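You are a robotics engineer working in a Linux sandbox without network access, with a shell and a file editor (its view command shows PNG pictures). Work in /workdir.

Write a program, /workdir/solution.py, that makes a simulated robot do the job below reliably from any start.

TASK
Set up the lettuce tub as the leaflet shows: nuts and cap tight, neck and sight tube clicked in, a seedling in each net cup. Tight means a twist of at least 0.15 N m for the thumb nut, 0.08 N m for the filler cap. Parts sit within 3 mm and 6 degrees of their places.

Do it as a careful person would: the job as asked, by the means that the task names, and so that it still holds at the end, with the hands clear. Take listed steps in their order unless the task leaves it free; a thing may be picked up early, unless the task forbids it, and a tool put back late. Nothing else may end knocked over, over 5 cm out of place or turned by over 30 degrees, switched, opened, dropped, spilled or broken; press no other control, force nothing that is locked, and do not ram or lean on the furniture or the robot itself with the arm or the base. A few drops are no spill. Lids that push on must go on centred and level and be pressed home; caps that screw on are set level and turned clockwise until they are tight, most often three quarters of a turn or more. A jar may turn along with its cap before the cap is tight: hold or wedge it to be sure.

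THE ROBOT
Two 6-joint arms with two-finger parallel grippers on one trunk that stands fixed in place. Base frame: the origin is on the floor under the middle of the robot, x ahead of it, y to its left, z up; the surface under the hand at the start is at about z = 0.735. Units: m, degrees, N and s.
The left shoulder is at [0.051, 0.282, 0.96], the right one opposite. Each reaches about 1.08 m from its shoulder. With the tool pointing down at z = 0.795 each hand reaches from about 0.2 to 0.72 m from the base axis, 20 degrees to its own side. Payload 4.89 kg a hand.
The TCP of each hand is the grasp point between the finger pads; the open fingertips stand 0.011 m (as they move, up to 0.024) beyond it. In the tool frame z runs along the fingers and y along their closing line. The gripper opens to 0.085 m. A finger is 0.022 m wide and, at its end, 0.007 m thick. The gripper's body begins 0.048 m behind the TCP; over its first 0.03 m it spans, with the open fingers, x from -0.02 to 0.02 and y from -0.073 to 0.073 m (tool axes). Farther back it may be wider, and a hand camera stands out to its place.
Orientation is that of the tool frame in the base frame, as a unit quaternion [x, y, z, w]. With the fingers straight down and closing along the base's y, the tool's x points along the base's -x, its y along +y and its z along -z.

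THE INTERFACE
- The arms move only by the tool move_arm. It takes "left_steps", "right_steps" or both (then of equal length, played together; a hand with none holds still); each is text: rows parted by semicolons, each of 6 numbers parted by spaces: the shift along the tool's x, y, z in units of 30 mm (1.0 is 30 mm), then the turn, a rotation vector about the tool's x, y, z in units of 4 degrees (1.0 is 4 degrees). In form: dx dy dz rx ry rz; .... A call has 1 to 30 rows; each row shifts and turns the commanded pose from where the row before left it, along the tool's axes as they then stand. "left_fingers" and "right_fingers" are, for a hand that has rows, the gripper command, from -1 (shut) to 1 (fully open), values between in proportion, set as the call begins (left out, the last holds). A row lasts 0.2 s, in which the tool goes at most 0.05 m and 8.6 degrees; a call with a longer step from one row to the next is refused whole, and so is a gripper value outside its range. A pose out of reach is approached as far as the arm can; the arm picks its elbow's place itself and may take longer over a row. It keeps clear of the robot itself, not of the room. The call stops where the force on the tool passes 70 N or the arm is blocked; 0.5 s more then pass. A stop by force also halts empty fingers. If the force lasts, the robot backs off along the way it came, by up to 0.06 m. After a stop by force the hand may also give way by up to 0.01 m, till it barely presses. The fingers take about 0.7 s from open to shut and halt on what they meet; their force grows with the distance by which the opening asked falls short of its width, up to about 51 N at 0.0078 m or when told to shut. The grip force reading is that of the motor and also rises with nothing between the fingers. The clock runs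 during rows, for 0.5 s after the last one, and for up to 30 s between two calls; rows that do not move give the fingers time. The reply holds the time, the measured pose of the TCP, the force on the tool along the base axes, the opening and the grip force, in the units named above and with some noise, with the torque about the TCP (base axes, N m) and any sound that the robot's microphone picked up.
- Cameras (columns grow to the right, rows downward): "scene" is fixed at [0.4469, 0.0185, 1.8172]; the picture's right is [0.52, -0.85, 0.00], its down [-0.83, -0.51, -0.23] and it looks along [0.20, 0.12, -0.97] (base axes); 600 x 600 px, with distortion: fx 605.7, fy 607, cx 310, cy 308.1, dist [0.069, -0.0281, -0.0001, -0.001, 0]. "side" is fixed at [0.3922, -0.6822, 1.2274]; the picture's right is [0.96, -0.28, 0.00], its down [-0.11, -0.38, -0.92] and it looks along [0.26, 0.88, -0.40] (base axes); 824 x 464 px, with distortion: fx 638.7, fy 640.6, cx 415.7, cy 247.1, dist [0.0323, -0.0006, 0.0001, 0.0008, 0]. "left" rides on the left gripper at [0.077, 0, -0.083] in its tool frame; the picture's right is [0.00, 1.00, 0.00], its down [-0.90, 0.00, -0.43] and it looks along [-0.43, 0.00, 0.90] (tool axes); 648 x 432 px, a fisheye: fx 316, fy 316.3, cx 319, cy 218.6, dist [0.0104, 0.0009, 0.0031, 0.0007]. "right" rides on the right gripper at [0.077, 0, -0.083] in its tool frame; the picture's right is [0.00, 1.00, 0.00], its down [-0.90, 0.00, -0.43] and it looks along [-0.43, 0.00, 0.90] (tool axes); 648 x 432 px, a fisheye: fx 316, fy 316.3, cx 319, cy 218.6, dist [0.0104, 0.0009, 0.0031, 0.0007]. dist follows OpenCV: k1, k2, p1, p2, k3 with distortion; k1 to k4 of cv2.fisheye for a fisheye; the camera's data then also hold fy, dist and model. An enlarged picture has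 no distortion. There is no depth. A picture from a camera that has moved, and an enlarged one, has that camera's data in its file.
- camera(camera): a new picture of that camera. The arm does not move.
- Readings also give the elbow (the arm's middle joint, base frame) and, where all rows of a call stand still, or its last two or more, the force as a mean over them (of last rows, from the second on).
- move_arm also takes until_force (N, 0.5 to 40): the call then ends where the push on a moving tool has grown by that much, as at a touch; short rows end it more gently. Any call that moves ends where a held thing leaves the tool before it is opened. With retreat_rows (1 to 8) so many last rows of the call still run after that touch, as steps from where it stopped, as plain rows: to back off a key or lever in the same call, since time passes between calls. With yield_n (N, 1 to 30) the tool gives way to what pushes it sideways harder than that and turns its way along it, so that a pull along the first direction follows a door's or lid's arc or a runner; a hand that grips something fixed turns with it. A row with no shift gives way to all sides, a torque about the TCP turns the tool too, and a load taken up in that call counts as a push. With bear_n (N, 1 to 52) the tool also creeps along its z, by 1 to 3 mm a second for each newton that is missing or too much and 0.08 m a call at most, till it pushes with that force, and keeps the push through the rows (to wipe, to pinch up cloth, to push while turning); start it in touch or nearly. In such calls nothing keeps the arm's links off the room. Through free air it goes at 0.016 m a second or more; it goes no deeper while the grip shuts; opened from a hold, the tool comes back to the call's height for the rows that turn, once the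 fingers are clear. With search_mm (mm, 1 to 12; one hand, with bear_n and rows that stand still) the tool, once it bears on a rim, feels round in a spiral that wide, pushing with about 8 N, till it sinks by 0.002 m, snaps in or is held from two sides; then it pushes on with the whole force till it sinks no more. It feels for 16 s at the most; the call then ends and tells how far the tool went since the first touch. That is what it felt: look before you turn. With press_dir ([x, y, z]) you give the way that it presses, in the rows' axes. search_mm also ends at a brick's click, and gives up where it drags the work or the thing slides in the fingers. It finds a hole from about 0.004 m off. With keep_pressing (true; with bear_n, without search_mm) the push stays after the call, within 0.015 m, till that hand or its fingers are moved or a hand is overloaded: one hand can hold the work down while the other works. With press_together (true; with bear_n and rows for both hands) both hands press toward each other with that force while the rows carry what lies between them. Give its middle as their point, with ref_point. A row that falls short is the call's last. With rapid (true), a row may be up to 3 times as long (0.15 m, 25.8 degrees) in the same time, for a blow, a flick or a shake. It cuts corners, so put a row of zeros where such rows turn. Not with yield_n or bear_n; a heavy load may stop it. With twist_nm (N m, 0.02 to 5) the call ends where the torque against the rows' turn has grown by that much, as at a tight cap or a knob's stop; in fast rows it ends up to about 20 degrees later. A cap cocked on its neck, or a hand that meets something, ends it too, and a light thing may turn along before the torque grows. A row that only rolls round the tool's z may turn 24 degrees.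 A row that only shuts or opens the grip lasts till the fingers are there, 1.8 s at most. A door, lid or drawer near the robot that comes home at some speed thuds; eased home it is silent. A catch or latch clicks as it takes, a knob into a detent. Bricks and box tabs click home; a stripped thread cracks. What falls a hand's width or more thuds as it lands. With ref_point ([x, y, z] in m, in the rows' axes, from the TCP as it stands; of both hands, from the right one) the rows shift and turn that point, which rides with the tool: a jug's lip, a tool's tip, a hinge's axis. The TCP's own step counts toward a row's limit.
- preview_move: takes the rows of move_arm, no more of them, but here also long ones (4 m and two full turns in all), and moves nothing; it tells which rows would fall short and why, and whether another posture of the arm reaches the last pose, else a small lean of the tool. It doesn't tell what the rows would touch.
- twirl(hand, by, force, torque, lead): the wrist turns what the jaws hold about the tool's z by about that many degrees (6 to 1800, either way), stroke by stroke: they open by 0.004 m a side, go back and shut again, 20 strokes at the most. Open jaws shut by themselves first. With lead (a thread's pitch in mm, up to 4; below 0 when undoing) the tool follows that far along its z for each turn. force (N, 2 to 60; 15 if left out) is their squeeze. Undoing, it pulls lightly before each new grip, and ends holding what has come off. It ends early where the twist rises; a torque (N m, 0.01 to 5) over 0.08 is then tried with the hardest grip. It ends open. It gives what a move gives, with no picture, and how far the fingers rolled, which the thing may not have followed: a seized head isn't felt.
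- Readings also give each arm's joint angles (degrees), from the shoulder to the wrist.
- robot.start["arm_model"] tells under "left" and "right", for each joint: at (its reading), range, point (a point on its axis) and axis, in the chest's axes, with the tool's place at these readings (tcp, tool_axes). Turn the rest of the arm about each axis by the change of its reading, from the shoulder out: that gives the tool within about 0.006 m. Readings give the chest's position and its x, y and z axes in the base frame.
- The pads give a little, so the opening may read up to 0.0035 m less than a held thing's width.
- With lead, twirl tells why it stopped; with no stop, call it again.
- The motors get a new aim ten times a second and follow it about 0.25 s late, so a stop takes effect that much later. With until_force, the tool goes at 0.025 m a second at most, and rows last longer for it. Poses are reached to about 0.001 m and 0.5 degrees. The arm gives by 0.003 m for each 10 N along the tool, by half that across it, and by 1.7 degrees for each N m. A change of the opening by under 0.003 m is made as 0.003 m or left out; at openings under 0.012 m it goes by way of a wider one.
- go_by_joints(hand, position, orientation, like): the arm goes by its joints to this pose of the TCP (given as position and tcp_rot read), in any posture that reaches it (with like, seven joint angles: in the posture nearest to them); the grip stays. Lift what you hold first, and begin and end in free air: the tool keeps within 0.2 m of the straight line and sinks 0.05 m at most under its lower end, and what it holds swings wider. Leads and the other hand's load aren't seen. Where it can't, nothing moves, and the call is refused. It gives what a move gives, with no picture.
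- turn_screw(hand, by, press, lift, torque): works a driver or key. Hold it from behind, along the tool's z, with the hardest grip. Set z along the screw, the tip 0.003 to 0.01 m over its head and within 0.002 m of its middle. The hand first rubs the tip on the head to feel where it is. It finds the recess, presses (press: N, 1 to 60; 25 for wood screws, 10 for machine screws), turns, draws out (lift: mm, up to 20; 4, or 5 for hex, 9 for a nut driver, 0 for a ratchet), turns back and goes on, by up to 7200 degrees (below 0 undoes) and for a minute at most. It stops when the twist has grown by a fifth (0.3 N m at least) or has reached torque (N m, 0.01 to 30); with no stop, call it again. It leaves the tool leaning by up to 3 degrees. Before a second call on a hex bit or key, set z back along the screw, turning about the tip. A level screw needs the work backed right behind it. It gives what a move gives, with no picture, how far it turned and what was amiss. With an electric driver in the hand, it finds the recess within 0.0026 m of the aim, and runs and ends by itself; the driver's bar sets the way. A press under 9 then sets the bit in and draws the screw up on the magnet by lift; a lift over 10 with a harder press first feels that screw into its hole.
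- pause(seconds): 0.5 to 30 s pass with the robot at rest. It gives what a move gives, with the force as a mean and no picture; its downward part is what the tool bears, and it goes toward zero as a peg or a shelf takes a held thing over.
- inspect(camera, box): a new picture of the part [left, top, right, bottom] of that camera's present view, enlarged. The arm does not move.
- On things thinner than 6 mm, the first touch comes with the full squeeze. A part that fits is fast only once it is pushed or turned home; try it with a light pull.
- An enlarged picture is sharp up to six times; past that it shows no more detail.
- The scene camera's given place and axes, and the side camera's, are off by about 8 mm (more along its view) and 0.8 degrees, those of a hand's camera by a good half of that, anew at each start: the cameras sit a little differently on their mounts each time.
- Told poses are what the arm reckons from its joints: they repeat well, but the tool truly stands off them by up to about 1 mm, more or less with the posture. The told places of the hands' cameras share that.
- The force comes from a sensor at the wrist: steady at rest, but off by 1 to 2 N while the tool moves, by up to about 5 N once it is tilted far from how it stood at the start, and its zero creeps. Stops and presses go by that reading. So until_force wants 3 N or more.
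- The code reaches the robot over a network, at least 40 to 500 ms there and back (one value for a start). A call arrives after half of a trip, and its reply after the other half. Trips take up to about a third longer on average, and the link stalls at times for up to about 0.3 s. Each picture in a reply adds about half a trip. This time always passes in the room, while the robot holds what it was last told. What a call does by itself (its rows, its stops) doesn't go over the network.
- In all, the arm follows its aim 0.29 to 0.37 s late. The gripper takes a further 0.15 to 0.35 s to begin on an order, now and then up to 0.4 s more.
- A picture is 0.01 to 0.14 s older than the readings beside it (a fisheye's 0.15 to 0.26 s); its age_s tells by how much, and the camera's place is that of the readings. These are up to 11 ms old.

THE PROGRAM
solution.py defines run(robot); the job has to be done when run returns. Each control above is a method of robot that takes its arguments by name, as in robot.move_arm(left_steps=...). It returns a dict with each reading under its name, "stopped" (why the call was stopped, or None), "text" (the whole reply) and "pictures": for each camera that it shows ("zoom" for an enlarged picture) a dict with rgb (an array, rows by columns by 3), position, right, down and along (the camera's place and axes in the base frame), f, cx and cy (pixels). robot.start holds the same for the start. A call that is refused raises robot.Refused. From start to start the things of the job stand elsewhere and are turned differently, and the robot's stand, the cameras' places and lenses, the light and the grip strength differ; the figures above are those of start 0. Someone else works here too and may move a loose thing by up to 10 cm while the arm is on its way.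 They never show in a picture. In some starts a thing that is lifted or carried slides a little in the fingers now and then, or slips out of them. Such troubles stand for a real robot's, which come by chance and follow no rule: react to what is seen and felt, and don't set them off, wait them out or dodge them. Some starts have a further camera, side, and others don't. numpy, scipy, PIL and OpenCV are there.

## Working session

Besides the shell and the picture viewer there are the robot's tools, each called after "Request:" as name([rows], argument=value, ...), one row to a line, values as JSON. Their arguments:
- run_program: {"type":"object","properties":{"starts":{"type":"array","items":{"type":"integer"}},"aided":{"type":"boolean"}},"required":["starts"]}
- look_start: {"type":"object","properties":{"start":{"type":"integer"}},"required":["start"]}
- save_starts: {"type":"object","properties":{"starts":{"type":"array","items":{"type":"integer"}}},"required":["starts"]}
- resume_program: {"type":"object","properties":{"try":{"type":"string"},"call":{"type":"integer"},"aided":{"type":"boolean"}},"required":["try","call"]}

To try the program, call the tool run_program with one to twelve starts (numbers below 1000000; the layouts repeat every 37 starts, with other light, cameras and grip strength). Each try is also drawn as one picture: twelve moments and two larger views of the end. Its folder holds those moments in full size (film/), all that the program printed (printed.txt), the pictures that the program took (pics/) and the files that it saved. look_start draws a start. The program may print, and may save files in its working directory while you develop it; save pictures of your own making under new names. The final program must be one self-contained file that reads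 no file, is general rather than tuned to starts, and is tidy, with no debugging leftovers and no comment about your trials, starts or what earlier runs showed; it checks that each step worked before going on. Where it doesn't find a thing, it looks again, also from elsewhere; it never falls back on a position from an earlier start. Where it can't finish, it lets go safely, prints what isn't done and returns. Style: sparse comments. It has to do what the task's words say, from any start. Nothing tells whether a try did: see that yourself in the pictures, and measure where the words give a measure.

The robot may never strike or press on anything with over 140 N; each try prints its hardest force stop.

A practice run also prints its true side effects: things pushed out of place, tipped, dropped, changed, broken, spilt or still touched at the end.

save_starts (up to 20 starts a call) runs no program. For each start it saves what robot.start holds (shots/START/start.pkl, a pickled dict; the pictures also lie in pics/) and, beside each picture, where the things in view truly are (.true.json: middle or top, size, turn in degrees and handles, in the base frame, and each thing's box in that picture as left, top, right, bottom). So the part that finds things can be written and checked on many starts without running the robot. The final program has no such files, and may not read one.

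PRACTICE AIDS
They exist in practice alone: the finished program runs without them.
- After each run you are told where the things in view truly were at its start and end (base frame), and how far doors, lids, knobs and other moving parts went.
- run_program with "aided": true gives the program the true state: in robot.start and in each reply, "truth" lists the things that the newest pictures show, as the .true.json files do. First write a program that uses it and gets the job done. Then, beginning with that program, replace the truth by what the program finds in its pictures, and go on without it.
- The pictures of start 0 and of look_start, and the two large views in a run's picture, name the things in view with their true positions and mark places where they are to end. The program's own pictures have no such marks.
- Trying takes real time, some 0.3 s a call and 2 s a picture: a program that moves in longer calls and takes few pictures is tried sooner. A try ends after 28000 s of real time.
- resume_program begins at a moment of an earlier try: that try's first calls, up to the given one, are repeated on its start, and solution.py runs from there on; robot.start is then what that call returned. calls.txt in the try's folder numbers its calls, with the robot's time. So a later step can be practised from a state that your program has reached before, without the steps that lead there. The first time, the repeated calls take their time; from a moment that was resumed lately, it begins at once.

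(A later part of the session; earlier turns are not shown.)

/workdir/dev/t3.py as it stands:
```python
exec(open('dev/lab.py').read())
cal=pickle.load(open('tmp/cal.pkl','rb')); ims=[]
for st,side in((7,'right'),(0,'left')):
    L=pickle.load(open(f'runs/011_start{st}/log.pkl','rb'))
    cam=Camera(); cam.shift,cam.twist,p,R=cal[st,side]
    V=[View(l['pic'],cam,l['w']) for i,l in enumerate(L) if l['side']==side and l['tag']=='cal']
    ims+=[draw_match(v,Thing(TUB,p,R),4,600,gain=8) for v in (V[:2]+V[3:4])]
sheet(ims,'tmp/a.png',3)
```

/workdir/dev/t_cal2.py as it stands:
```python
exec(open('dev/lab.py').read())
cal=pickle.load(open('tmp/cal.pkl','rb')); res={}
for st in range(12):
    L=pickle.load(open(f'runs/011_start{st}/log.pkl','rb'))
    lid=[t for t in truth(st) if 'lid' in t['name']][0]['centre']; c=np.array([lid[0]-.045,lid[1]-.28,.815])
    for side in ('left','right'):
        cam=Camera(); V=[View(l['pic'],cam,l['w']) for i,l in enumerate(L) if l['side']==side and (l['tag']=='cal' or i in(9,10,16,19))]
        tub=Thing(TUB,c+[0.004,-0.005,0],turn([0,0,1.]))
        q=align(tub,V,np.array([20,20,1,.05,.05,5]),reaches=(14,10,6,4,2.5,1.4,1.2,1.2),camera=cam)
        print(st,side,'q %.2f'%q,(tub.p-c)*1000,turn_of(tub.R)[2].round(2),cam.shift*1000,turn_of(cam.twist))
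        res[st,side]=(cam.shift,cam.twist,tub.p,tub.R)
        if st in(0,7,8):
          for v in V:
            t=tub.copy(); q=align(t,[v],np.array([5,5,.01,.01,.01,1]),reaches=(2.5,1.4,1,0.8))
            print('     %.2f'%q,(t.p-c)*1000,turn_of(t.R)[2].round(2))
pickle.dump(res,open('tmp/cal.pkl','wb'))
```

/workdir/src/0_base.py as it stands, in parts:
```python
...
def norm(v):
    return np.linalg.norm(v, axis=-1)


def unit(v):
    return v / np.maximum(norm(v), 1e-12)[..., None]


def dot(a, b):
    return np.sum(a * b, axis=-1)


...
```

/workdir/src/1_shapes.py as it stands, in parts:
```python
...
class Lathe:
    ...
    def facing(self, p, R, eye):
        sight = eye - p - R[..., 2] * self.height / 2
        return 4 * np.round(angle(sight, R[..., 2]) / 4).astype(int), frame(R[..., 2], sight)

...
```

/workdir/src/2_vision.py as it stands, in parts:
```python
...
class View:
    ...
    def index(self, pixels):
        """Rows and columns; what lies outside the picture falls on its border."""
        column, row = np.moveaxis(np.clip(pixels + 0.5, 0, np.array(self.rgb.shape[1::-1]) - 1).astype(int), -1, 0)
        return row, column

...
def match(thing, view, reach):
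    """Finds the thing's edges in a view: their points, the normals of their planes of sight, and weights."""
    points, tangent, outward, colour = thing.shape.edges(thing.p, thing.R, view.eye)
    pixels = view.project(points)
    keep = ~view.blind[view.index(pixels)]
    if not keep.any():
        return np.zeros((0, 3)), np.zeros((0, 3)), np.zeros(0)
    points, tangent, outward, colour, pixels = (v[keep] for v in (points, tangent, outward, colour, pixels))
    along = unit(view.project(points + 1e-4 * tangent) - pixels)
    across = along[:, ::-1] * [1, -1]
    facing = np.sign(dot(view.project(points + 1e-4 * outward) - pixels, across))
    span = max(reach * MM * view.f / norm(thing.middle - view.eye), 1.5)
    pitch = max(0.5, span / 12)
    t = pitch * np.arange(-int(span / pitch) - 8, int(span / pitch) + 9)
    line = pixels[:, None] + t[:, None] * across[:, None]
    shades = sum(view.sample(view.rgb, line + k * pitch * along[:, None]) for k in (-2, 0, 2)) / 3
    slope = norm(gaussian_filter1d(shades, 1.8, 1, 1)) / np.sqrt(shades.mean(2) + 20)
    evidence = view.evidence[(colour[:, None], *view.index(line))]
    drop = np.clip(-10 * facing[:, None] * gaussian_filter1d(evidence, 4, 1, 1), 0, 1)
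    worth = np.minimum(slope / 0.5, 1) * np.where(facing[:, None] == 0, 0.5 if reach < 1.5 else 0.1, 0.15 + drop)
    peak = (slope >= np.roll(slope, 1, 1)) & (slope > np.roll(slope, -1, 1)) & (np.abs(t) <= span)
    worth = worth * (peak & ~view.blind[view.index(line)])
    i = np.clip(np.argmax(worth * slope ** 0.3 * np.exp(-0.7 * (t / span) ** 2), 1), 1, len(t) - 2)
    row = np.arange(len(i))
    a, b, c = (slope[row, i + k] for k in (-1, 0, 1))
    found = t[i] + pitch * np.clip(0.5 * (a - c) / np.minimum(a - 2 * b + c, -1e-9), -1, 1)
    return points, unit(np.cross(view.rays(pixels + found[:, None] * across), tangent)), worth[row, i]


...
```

View /workdir/tmp/a.png

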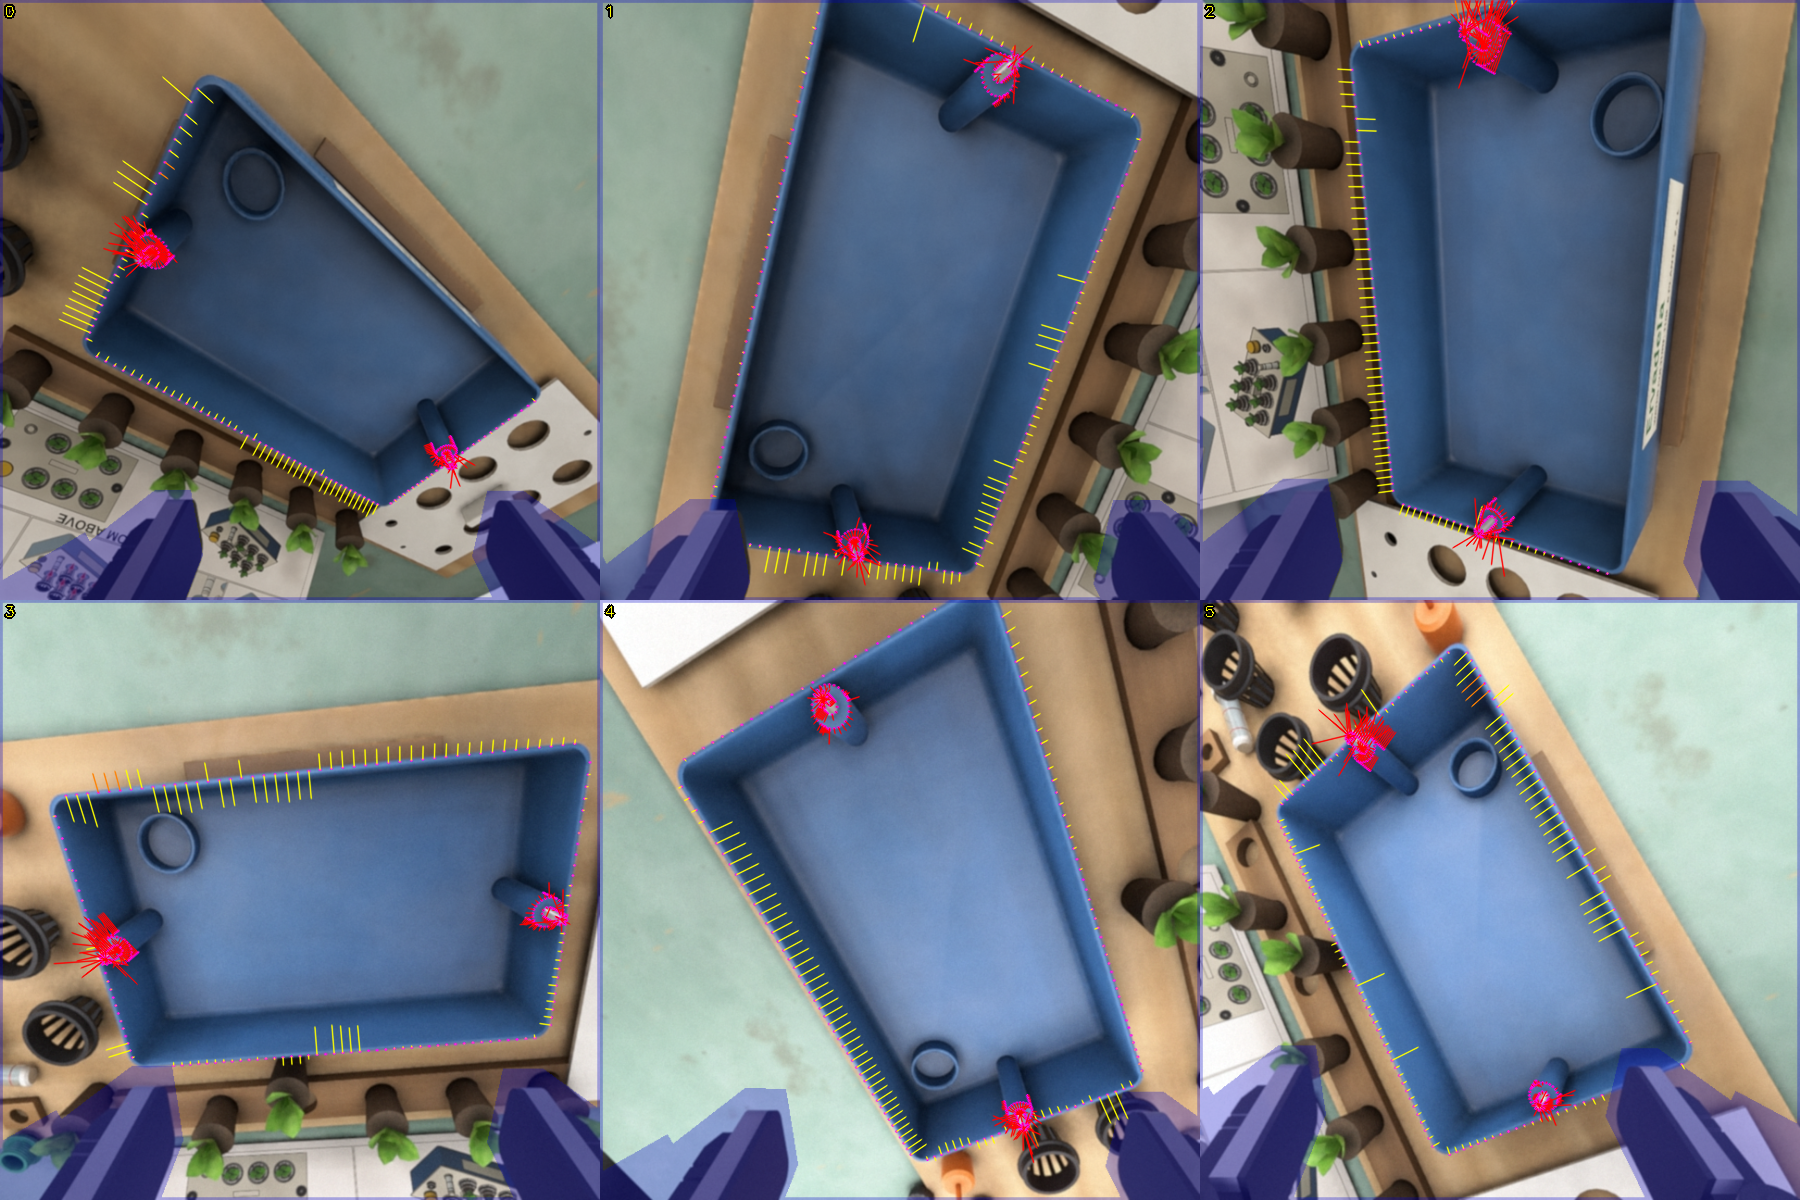

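```bash
cd /workdir && python3 - <<'EOF'
s=open('src/2_vision.py').read()
a=s.index("    slope = norm(gaussian_filter1d(shades"); b=s.index("    peak = ")
s=s[:a]+"""    change = gaussian_filter1d(shades, 1.8, 1, 1) / np.sqrt(shades.mean(2, keepdims=True) + 20)
    evidence = view.evidence[(colour[:, None], *view.index(line))]
    beyond = facing[:, None] * t > 0
    own, other = (np.einsum('nt,ntc->nc', w / w.sum(1, keepdims=True), shades)
                  for w in ((evidence ** 2 + 0.01) * (1.05 - beyond), ((1 - evidence) ** 2 + 0.01) * (0.05 + beyond)))
    key = other - own
    key = unit(key - own * (dot(own, key) / (dot(own, own) + 3600))[:, None])  # blind to shading
    inner = facing[:, None] == 0
    slope = np.where(inner, norm(change), np.maximum(facing[:, None] * dot(change, key[:, None]), 0))
    drop = np.clip(-10 * facing[:, None] * gaussian_filter1d(evidence, 4, 1, 1), 0, 1)
    worth = np.minimum(slope / 0.3, 1) * np.where(inner, 0.5 if reach < 1.5 else 0.1, 0.15 + drop)
"""+s[b:]
s=s.replace("worth * slope ** 0.3 *","worth * np.sqrt(slope) *")
open('src/2_vision.py','w').write(s)
EOF
python3 dev/t_cal2.py
```

```text
0 left q 0.84 [ 0.62 -0.56 -0.35] -0.04 [-5.44 -0.47  4.81] [-0.26  0.24 -0.28]
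     0.92 [ 0.51 -0.65 -0.35] -0.05
     0.85 [ 0.6  -0.58 -0.36] 0.04
     0.72 [ 0.81 -0.54 -0.35] -0.09
     0.88 [ 0.49 -0.5  -0.36] -0.03
     0.85 [ 0.7  -0.36 -0.36] -0.06
     0.79 [ 0.83 -0.73 -0.35] 0.06
     0.89 [ 0.78 -0.24 -0.35] 0.04
0 right q 0.86 [-0.74 -0.18  0.81] -0.05 [-1.88 -1.15 -6.69] [-0.17 -0.16 -0.43]
     0.82 [-0.74 -0.23  0.81] -0.04
     0.96 [-0.69 -0.18  0.81] -0.03
     0.94 [-0.8  -0.26  0.81] -0.06
     0.83 [-0.74 -0.16  0.81] -0.07
     0.89 [-0.75 -0.26  0.81] -0.07
     0.90 [-0.74  0.13  0.81] -0.05
     0.58 [0.32 0.49 0.81] 0.14
1 left q 0.82 [ 0.79  0.32 -0.33] -0.02 [-0.86  4.39 -0.11] [ 0.11 -0.06 -0.29]
1 right q 0.84 [ 0.71 -0.18  0.77] 0.0 [0.66 0.2  0.2 ] [-0.   -0.34  0.41]
2 left q 0.87 [-0.95 -0.97 -0.4 ] -0.04 [-0.97  2.2  -3.57] [-0.2  -0.48 -0.29]
2 right q 0.80 [-0.21  0.42 -0.06] -0.05 [-0.72  3.57  6.79] [-0.01  0.02 -0.07]
3 left q 0.80 [ 1.1  -1.22 -0.22] -0.01 [-1.97  2.    6.09] [ 0.29 -0.26  0.09]
3 right q 0.79 [-0.45 -0.73  0.28] -0.09 [-0.48 -3.4  -5.13] [-0.09  0.43 -0.12]
4 left q 0.92 [ 0.62 -0.43  0.08] -0.0 [2.56 3.09 0.85] [-0.27 -0.09 -0.09]
4 right q 0.84 [-0.34 -1.94  0.04] -0.09 [-1.18 -7.57  1.54] [-0.09  0.01  0.14]
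5 left q 0.89 [ 0.89  1.1  -0.24] 0.03 [ 2.24 -4.47 -3.37] [ 0.31 -0.01 -0.35]
5 right q 0.84 [ 1.22 -0.02  0.06] 0.04 [3.24 2.57 0.73] [-0.02  0.76  0.36]
6 left q 0.81 [-1.13 -0.36 -0.86] -0.06 [ 5.38  1.21 -6.11] [-0.61 -0.19 -0.1 ]
6 right q 0.81 [-0.29  0.81  0.13] -0.03 [-1.43 -0.82  4.19] [-0.08  0.2  -0.17]
7 left q 0.80 [ 0.21  0.3  -0.52] -0.19 [-1.38 -2.59 -3.08] [0.02 0.17 0.2 ]
     0.95 [ 0.13  0.22 -0.52] -0.17
     0.90 [ 0.03  0.29 -0.52] -0.15
     0.64 [ 0.51  0.23 -0.52] -0.14
     0.91 [ 0.14  0.5  -0.52] -0.25
     0.84 [ 0.37  0.11 -0.52] -0.18
     0.66 [ 3.1   0.11 -0.52] 1.67
     0.86 [ 0.46  0.65 -0.52] -0.09
7 right q 0.72 [0.53 0.4  0.99] -0.05 [-9.24  1.76  8.85] [-0.21  0.36 -0.01]
     0.83 [1.73 0.28 0.99] -0.07
     0.95 [0.68 0.54 0.99] -0.08
     0.86 [0.14 0.03 0.99] -0.08
     0.85 [0.48 0.65 0.99] -0.12
     0.67 [0.55 0.14 0.99] -0.13
     0.85 [0.27 0.64 0.99] 0.12
     0.76 [1.14 0.26 0.99] -0.46
8 left q 0.75 [ 0.49 -0.43  0.02] -0.07 [ 1.16  4.23 -6.53] [ 0.56 -0.3   0.06]
     0.83 [ 0.44 -0.68  0.02] -0.04
     0.79 [ 0.49 -0.45  0.01] -0.09
     0.70 [ 1.15 -0.79  0.02] -0.16
     0.72 [ 0.36 -0.42  0.02] -0.08
     0.82 [0.58 0.18 0.02] -0.1
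     0.79 [-0.45  0.07  0.02] -0.41
     0.90 [0.93 0.06 0.02] 0.14
8 right q 0.85 [ 1.17 -0.7  -0.05] -0.07 [-3.81  2.66  2.09] [0.35 0.16 0.06]
     0.86 [ 1.1  -0.68 -0.05] -0.05
     0.91 [ 1.05 -0.64 -0.05] -0.06
     0.90 [ 1.31 -0.73 -0.05] -0.14
     0.89 [ 1.2  -0.89 -0.05] 0.02
     0.81 [ 1.18 -0.69 -0.05] -0.07
     0.92 [ 1.29 -0.45 -0.05] -0.1
     0.77 [ 2.37 -0.42 -0.05] -0.67
9 left q 0.89 [ 0.42  0.08 -0.26] -0.01 [ 2.17 -0.56 -2.83] [ 0.15 -0.52 -0.24]
9 right q 0.81 [ 0.   -0.83  0.27] -0.04 [ 0.5  -2.47 -2.21] [-0.64 -0.06  0.49]
10 left q 0.90 [0.24 0.07 0.25] -0.05 [-4.07  4.03  0.44] [-0.22 -0.73 -0.22]
10 right q 0.79 [ 0.39 -0.04  0.06] 0.04 [ 0.68 -2.7   3.08] [ 0.37 -0.2   0.21]
11 left q 0.89 [-0.57 -1.45 -0.24] 0.01 [-3.21  1.54 -8.2 ] [-0.11  0.18 -0.09]
11 right q 0.84 [-1.13  0.    0.07] 0.0 [ 1.48 -3.61 -5.96] [-0.57  0.19  0.39]
```

```bash
cd /workdir && ls src dev && wc -l src/* && python3 dev/t3.py
```

```text
dev:
collect1.py
lab.py
mosaic.py
t3.py
t_cal.py
t_cal2.py
t_fing.py
t_geo.py

src:
0_base.py
1_shapes.py
2_vision.py
   65 src/0_base.py
  208 src/1_shapes.py
  171 src/2_vision.py
  444 total
```

View /workdir/tmp/a.png

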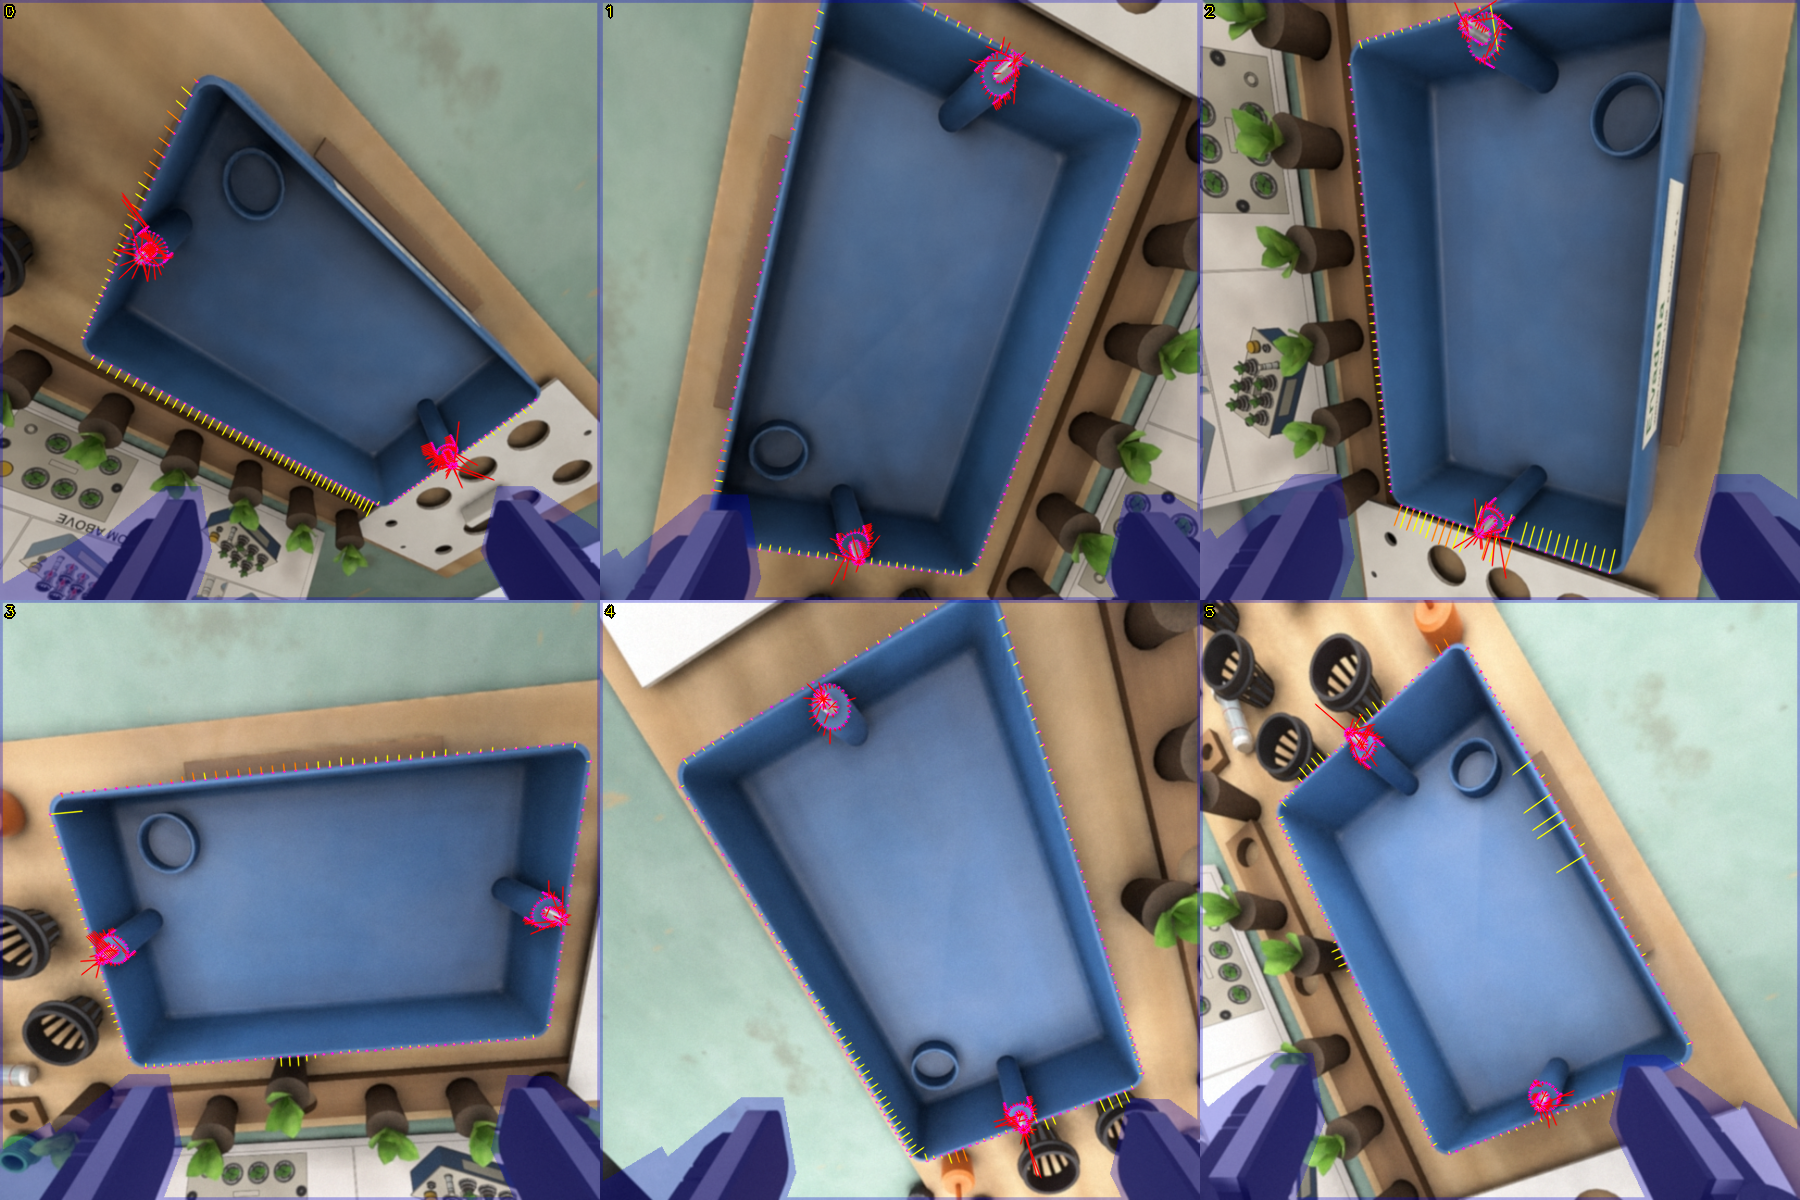

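```bash
cd /workdir && ls -la . src dev && cat src/0_base.py
```

```text
.:
total 60
drwxr-xr-x 10 agent agent 4096 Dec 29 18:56 .
drwxr-xr-x 22 root  root  4096 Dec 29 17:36 ..
drwxr-xr-x  2 agent agent 4096 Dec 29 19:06 dev
drwxr-xr-x  2 agent agent 4096 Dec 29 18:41 exp
drwxr-xr-x  2 agent agent 4096 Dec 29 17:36 pics
drwxr-xr-x 26 agent agent 4096 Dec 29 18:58 runs
-rw-r--r--  1 agent agent  294 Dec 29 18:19 sh.sh
drwxr-xr-x 14 agent agent 4096 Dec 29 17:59 shots
-rw-r--r--  1 agent agent 5956 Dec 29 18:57 solution.py
drwxr-xr-x  2 agent agent 4096 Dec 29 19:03 src
drwxr-xr-x  3 agent agent 4096 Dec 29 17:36 start0
drwxr-xr-x  2 agent agent 4096 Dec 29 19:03 tmp
-rw-r--r--  1 agent agent  894 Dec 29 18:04 tools_sheet.py

dev:
total 44
drwxr-xr-x  2 agent agent 4096 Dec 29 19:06 .
drwxr-xr-x 10 agent agent 4096 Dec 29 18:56 ..
-rw-r--r--  1 agent agent 4332 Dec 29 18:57 collect1.py
-rw-r--r--  1 agent agent 2182 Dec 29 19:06 lab.py
-rw-r--r--  1 agent agent 1294 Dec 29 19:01 mosaic.py
-rw-r--r--  1 agent agent  436 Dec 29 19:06 t3.py
-rw-r--r--  1 agent agent  954 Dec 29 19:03 t_cal.py
-rw-r--r--  1 agent agent 1020 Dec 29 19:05 t_cal2.py
-rw-r--r--  1 agent agent 1064 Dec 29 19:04 t_fing.py
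-rw-r--r--  1 agent agent 2242 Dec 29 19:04 t_geo.py

src:
total 36
drwxr-xr-x  2 agent agent  4096 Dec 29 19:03 .
drwxr-xr-x 10 agent agent  4096 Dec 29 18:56 ..
-rw-r--r--  1 agent agent  1624 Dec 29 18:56 0_base.py
-rw-r--r--  1 agent agent 10464 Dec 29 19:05 1_shapes.py
-rw-r--r--  1 agent agent  8971 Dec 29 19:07 2_vision.py
"""Sets up the lettuce tub in the leaflet's order, with the two hand cameras as the only eyes."""
from functools import lru_cache
from itertools import product

import cv2
import numpy as np
from scipy.ndimage import gaussian_filter1d
from scipy.spatial.transform import Rotation

MM = 0.001
UP = np.array([0.0, 0.0, 1.0])
RNG = np.random.default_rng(0)


class Trouble(Exception):
    """A step did not work."""


# ---------------------------------------------------------------- geometry

def norm(v):
    return np.linalg.norm(v, axis=-1)


def unit(v):
    return v / np.maximum(norm(v), 1e-12)[..., None]


def dot(a, b):
    return np.sum(a * b, axis=-1)


def turn(vector):
    """Rotation matrices of rotation vectors in degrees."""
    return Rotation.from_rotvec(vector, degrees=True).as_matrix()


def turn_of(matrix):
    return Rotation.from_matrix(matrix).as_rotvec(degrees=True)


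def angle(a, b):
    return np.degrees(np.arctan2(norm(np.cross(a, b)), dot(a, b)))


def frame(z, x):
    """Axes with this z, and with x as near to the given one as can be."""
    z, x = np.broadcast_arrays(unit(z), x)
    y = unit(np.cross(z, x + [1e-7, 2e-7, 0]))
    return np.stack([np.cross(y, z), y, z], -1)


def heading(degrees):
    a = np.radians(degrees)
    return np.stack([np.cos(a), np.sin(a), 0 * a], -1)


def leaning(tilt, azimuth):
    t = np.radians(tilt)
    return np.sin(t)[..., None] * heading(azimuth) + np.cos(t)[..., None] * UP


def placed(points, p, R):
    """Points given in a frame, or in each of many frames, in the base frame."""
    return points @ np.swapaxes(R, -1, -2) + p[..., None, :]
```

```bash
cd /workdir && cat src/1_shapes.py
```

```text
# ---------------------------------------------------------------- shapes

# log(red / green), log(blue / green) and log(brightness) of each colour, and their spreads
COLOURS = {
    'black': ((0.0, 0.03, -2.2), (0.11, 0.11, 1.1)),
    'soil': ((0.25, -0.15, -1.8), (0.12, 0.14, 0.7)),
    'leaf': ((-0.35, -0.9, -0.5), (0.16, 0.35, 0.9)),
    'green': ((-0.8, -0.5, -0.6), (0.3, 0.22, 1.0)),
    'yellow': ((0.12, -1.0, 0.0), (0.12, 0.4, 0.8)),
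    'orange': ((0.6, -0.7, -0.2), (0.24, 0.4, 0.9)),
    'red': ((0.5, 0.02, -0.3), (0.35, 0.13, 0.7)),
    'white': ((0.0, 0.02, 0.15), (0.08, 0.09, 0.6)),
    'blue': ((-0.55, 0.45, -0.7), (0.42, 0.27, 1.4)),
}
BLACK, SOIL, LEAF, GREEN, YELLOW, ORANGE, RED, WHITE, BLUE = range(len(COLOURS))


def spread(weights, n):
    """n indices, spread in proportion to the weights."""
    total = np.cumsum(weights)
    return np.searchsorted(total, (np.arange(n) + 0.5) / n * total[-1])


class Lathe:
    """A solid of revolution about its z, given by its section: radius and height in mm."""

    def __init__(self, name, section, colours, rests=()):
        self.name, self.rests = name, rests
        self.section = np.array(section) * MM
        self.colours = np.resize(colours, len(section))
        self.palette = np.unique(self.colours)
        self.radius, self.height = self.section.max(0)
        self.middle = UP * self.height / 2
        solid = np.zeros((1100, 300), np.uint8)
        cv2.fillPoly(solid, [np.round(self.section * 1e4 + [0, 20]).astype(np.int32)], 1)
        self.solid = solid > 0
        self.core = cv2.erode(solid, np.ones((3, 3), np.uint8)) > 0

    def sole(self, tilt):
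        """Height of the middle over a level top that it rests on."""
        t = np.radians(np.asarray(tilt))[..., None]
        r, h = self.section.T
        return np.max(r * np.sin(t) + (self.height / 2 - h) * np.cos(t), -1)

    def surface(self, face, along, around):
        """Points, outward normals, and tangents round and along the axis."""
        start = self.section[face]
        dr, dh = (np.roll(self.section, -1, 0) - self.section)[face].T
        out = heading(around)
        points = (start[:, 0] + along * dr)[:, None] * out + (start[:, 1] + along * dh)[:, None] * UP
        normal = unit(dh[:, None] * out - dr[:, None] * UP)
        return points, normal, np.cross(UP, out), unit(dr[:, None] * out + dh[:, None] * UP)

    def crosses(self, solid, points, rays, steps):
        trail = points[:, None] + rays[:, None] * steps[:, None]
        r = np.clip(norm(trail[..., :2]) * 1e4 + 0.5, 0, 299).astype(int)
        h = np.clip(trail[..., 2] * 1e4 + 20.5, 0, 1099).astype(int)
        return solid[h, r].any(1)

    @lru_cache(None)
    def look(self, tilt):
        """Edges, and spots within and round the outline, seen from this tilt towards x."""
        eye = self.middle + 0.2 * leaning(tilt, 0.0)
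        steps = np.geomspace(0.4 * MM, self.height + self.radius, 50)
        edges, faces = [], []
        for i, ((r, h), (r2, h2)) in enumerate(zip(self.section, np.roll(self.section, -1, 0))):
            n = int(r * 3000)
            edges += [(i, 0, 360 * k / n, 0) for k in range(n)]
            n = int(np.hypot(r2 - r, h2 - h) / (2 * MM)) + 1
            faces += [(i, (k + 0.5) / n, a + 7 * k, np.hypot(r2 - r, h2 - h) * (r + r2) / n)
                      for k in range(n) for a in range(0, 360, 15)]
            cosine = (r + (r2 - r) / (h2 - h) * (eye[2] - h)) / max(eye[0], 1e-9) if h2 > h + MM else 2
            if abs(cosine) < 1:
                edges += [(i, (k + 0.5) / n, s * np.degrees(np.arccos(cosine)), 1) for k in range(n) for s in (-1, 1)]
        face, along, around, limb = np.array(edges).T
        points, _, ring, line = self.surface(face.astype(int), along, around)
        tangent = np.where(limb[:, None] > 0, line, ring)
        rays = unit(eye - points)
        side = unit(np.cross(tangent, rays))
        filled = [self.crosses(self.solid, points + s * 0.6 * MM * side, rays, np.r_[-steps, steps]) for s in (-1, 1)]
        outward = side * (1.0 * filled[0] - filled[1])[:, None]
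        colour = self.colours[face.astype(int)]
        seen = ~self.crosses(self.core, points, rays, steps) & (norm(np.cross(tangent, rays)) > 0.25)
        rim = spread(seen * norm(outward) * norm(np.cross(tangent, rays)), 36)
        outer = points[rim] + outward[rim] * np.resize([1.5 * MM, 3 * MM], (36, 1)), colour[rim]
        edges = [v[seen & (colour != LEAF)] for v in (points, tangent, outward, colour)]

        face, along, around, area = np.array(faces).T
        points, normal, _, _ = self.surface(face.astype(int), along, around)
        rays = unit(eye - points)
        shown = area * (np.maximum(dot(normal, rays), 0) * ~self.crosses(self.core, points, rays, steps) + 1e-6)
        colour = self.colours[face.astype(int)]
        inner = np.concatenate([spread(shown * (colour == c), 48 // len(self.palette)) for c in self.palette])
        return edges, (np.r_[points[inner], outer[0]], np.r_[colour[inner], outer[1]])

    def facing(self, p, R, eye):
        sight = eye - p - R[..., 2] * self.height / 2
        return 4 * np.round(angle(sight, R[..., 2]) / 4).astype(int), frame(R[..., 2], sight)

    def edges(self, p, R, eye):
        """Points, tangents, outward directions (zero within the outline) and colours."""
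        tilt, axes = self.facing(p, R, eye)
        points, tangent, outward, colour = self.look(int(tilt))[0]
        return placed(points, p, axes), tangent @ axes.T, outward @ axes.T, colour

    def spots(self, p, R, eye):
        """For many poses: 48 points that show the given colours, then 36 that do not."""
        tilt, axes = self.facing(p, R, eye)
        tilts, index = np.unique(tilt, return_inverse=True)
        points, colour = map(np.array, zip(*[self.look(int(t))[1] for t in tilts]))
        return placed(points[index], p, axes), colour[index]


def outline(half_x, half_y, corner):
    """Points and outward normals round a rectangle with rounded corners, in mm."""
    points, normals = [], []
    for side, (depth, half) in enumerate([(half_x, half_y), (half_y, half_x)] * 2):
        out, along = heading(90.0 * side), heading(90.0 * side + 90)
        for t in np.linspace(corner - half, half - corner, int(half / 3)):
            points.append(depth * out + t * along)
            normals.append(out)
    return np.array(points) * MM, np.array(normals)


def circles(holes):
    """Points and inward normals round holes given by x, y and radius in mm."""
    out = [heading(np.linspace(0, 360, int(14 + r), endpoint=False)) for _, _, r in holes]
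    points = [[x, y, 0] + r * o for (x, y, r), o in zip(holes, out)]
    return np.concatenate(points) * MM, -np.concatenate(out)


class Plate:
    """A shape with a flat top at its own z = 0, and with lathes standing on or under it."""

    def __init__(self, name, colour, size, holes=(), lathes=()):
        self.name, self.colour, self.size, self.lathes = name, colour, np.array(size) * MM, lathes
        self.middle, self.radius = np.zeros(3), np.hypot(*self.size[:2])
        rims = [outline(*size)] + ([circles(holes)] if holes else [])
        self.rim, self.outward = map(np.concatenate, zip(*rims))

    def edges(self, p, R, eye):
        sight = (eye - p) @ R
        clean = dot(sight - self.rim, self.outward) < 0
        out = self.outward[clean] @ R.T
        found = [(placed(self.rim[clean], p, R), np.cross(R[:, 2], out), out, np.full(len(out), self.colour))]
        for lathe, place in self.lathes:
            points, tangent, outward, colour = lathe.edges(p + R @ place * MM, R, eye)
            seen = (points - p) @ R[:, 2] > -15 * MM
            found.append([v[seen] for v in (points, tangent, 0 * outward, colour)])
        return [np.concatenate(v) for v in zip(*found)]

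    def spots(self, p, R, eye):
        inner, outer = (np.linspace(0, len(self.rim) - 1, n).astype(int) for n in (48, 36))
        points = np.r_[self.rim[inner] - 4 * MM * self.outward[inner], self.rim[outer] + 4 * MM * self.outward[outer]]
        return placed(points, p, R), np.full((len(p), len(points)), self.colour)


STUDS = [(0, 128), (0, -128)]
RING_AT, NECK_AT = (-52, -100), (52, -100)
CUPS_AT = list(product((46, -46), (88, 26, -36)))

STUD = Lathe('stud', [(0, 0), (8.6, 0), (8.6, 30), (3.1, 30), (3.1, 45.8), (2.1, 46.8), (0, 46.8)], BLUE)
TUB = Plate('tub', BLUE, (85.05, 139.8, 9), lathes=[(STUD, (*at, -29)) for at in STUDS])
LID = Plate('lid', WHITE, (87, 142, 2),
            [(*at, 3.5) for at in STUDS] + [(*at, 21) for at in CUPS_AT] + [(*NECK_AT, 12.1), (*RING_AT, 7.4)])

FLOAT = Lathe('float', [(0, 0), (15, 0), (15, 26.3), (12.1, 29.4), (2.5, 29.4), (2.5, 94.5), (0, 97)], ORANGE,
              rests=(0, 95))
NUT = Lathe('thumb nut', [(3.35, 0), (8, 0), (8, 3), (12.8, 3), (12.8, 15), (3.35, 15)], BLACK,
            rests=(0, 25, 50, 90, 180))
TUBE = Lathe('sight tube', [(5, 0), (7.2, 0), (7.2, 5.9), (11.6, 5.9), (11.6, 11.1), (9, 11.1), (9, 30.3), (9, 31.3),
                            (9, 50.4), (9, 51.4), (9, 63), (8, 64), (0, 64), (0, 58), (5, 58)],
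             [WHITE] * 6 + [RED, WHITE, RED] + [WHITE] * 6, rests=(0, 93))
NECK = Lathe('filler neck', [(9.85, 0), (11.9, 0), (11.9, 7.5), (18.1, 7.5), (18.1, 10.4), (12.85, 10.4), (12.85, 25),
                             (9.85, 25)], GREEN, rests=(0, 25, 50, 110, 180))
CAP = Lathe('filler cap', [(13.3, 0), (17.4, 0), (17.4, 14.2), (16.6, 15.3), (0, 15.3), (0, 13.3), (13.3, 13.3)],
            YELLOW, rests=(0, 22, 90, 180))
CUP = Lathe('net cup', [(0, 0), (14.6, 0), (21.3, 34.4), (26, 34.4), (26, 36.9), (23.5, 36.9), (23.5, 46.4),
                        (20.4, 46.4), (13, 3), (0, 3)], BLACK, rests=(0, 20, 72, 180))
SEEDLING = Lathe('seedling', [(0, 0), (12.2, 0), (17.4, 50.7), (6, 50.7), (15, 70), (8, 80), (0, 80)],
                 [SOIL] * 3 + [LEAF] * 3 + [SOIL], rests=(0, 84))


class Thing:
    """A shape with its place p and axes R."""

    def __init__(self, shape, p, R, score=0.0):
        self.shape, self.p, self.R, self.score = shape, p, R, score

    @property
    def axis(self):
        return self.R[:, 2]

    @property
    def tilt(self):
        return angle(self.axis, UP)

    @property
    def middle(self):
        return self.p + self.R @ self.shape.middle

    def at(self, x, y, z):
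        return self.p + self.R @ [x, y, z] * MM

    def copy(self):
        return Thing(self.shape, self.p, self.R, self.score)
```

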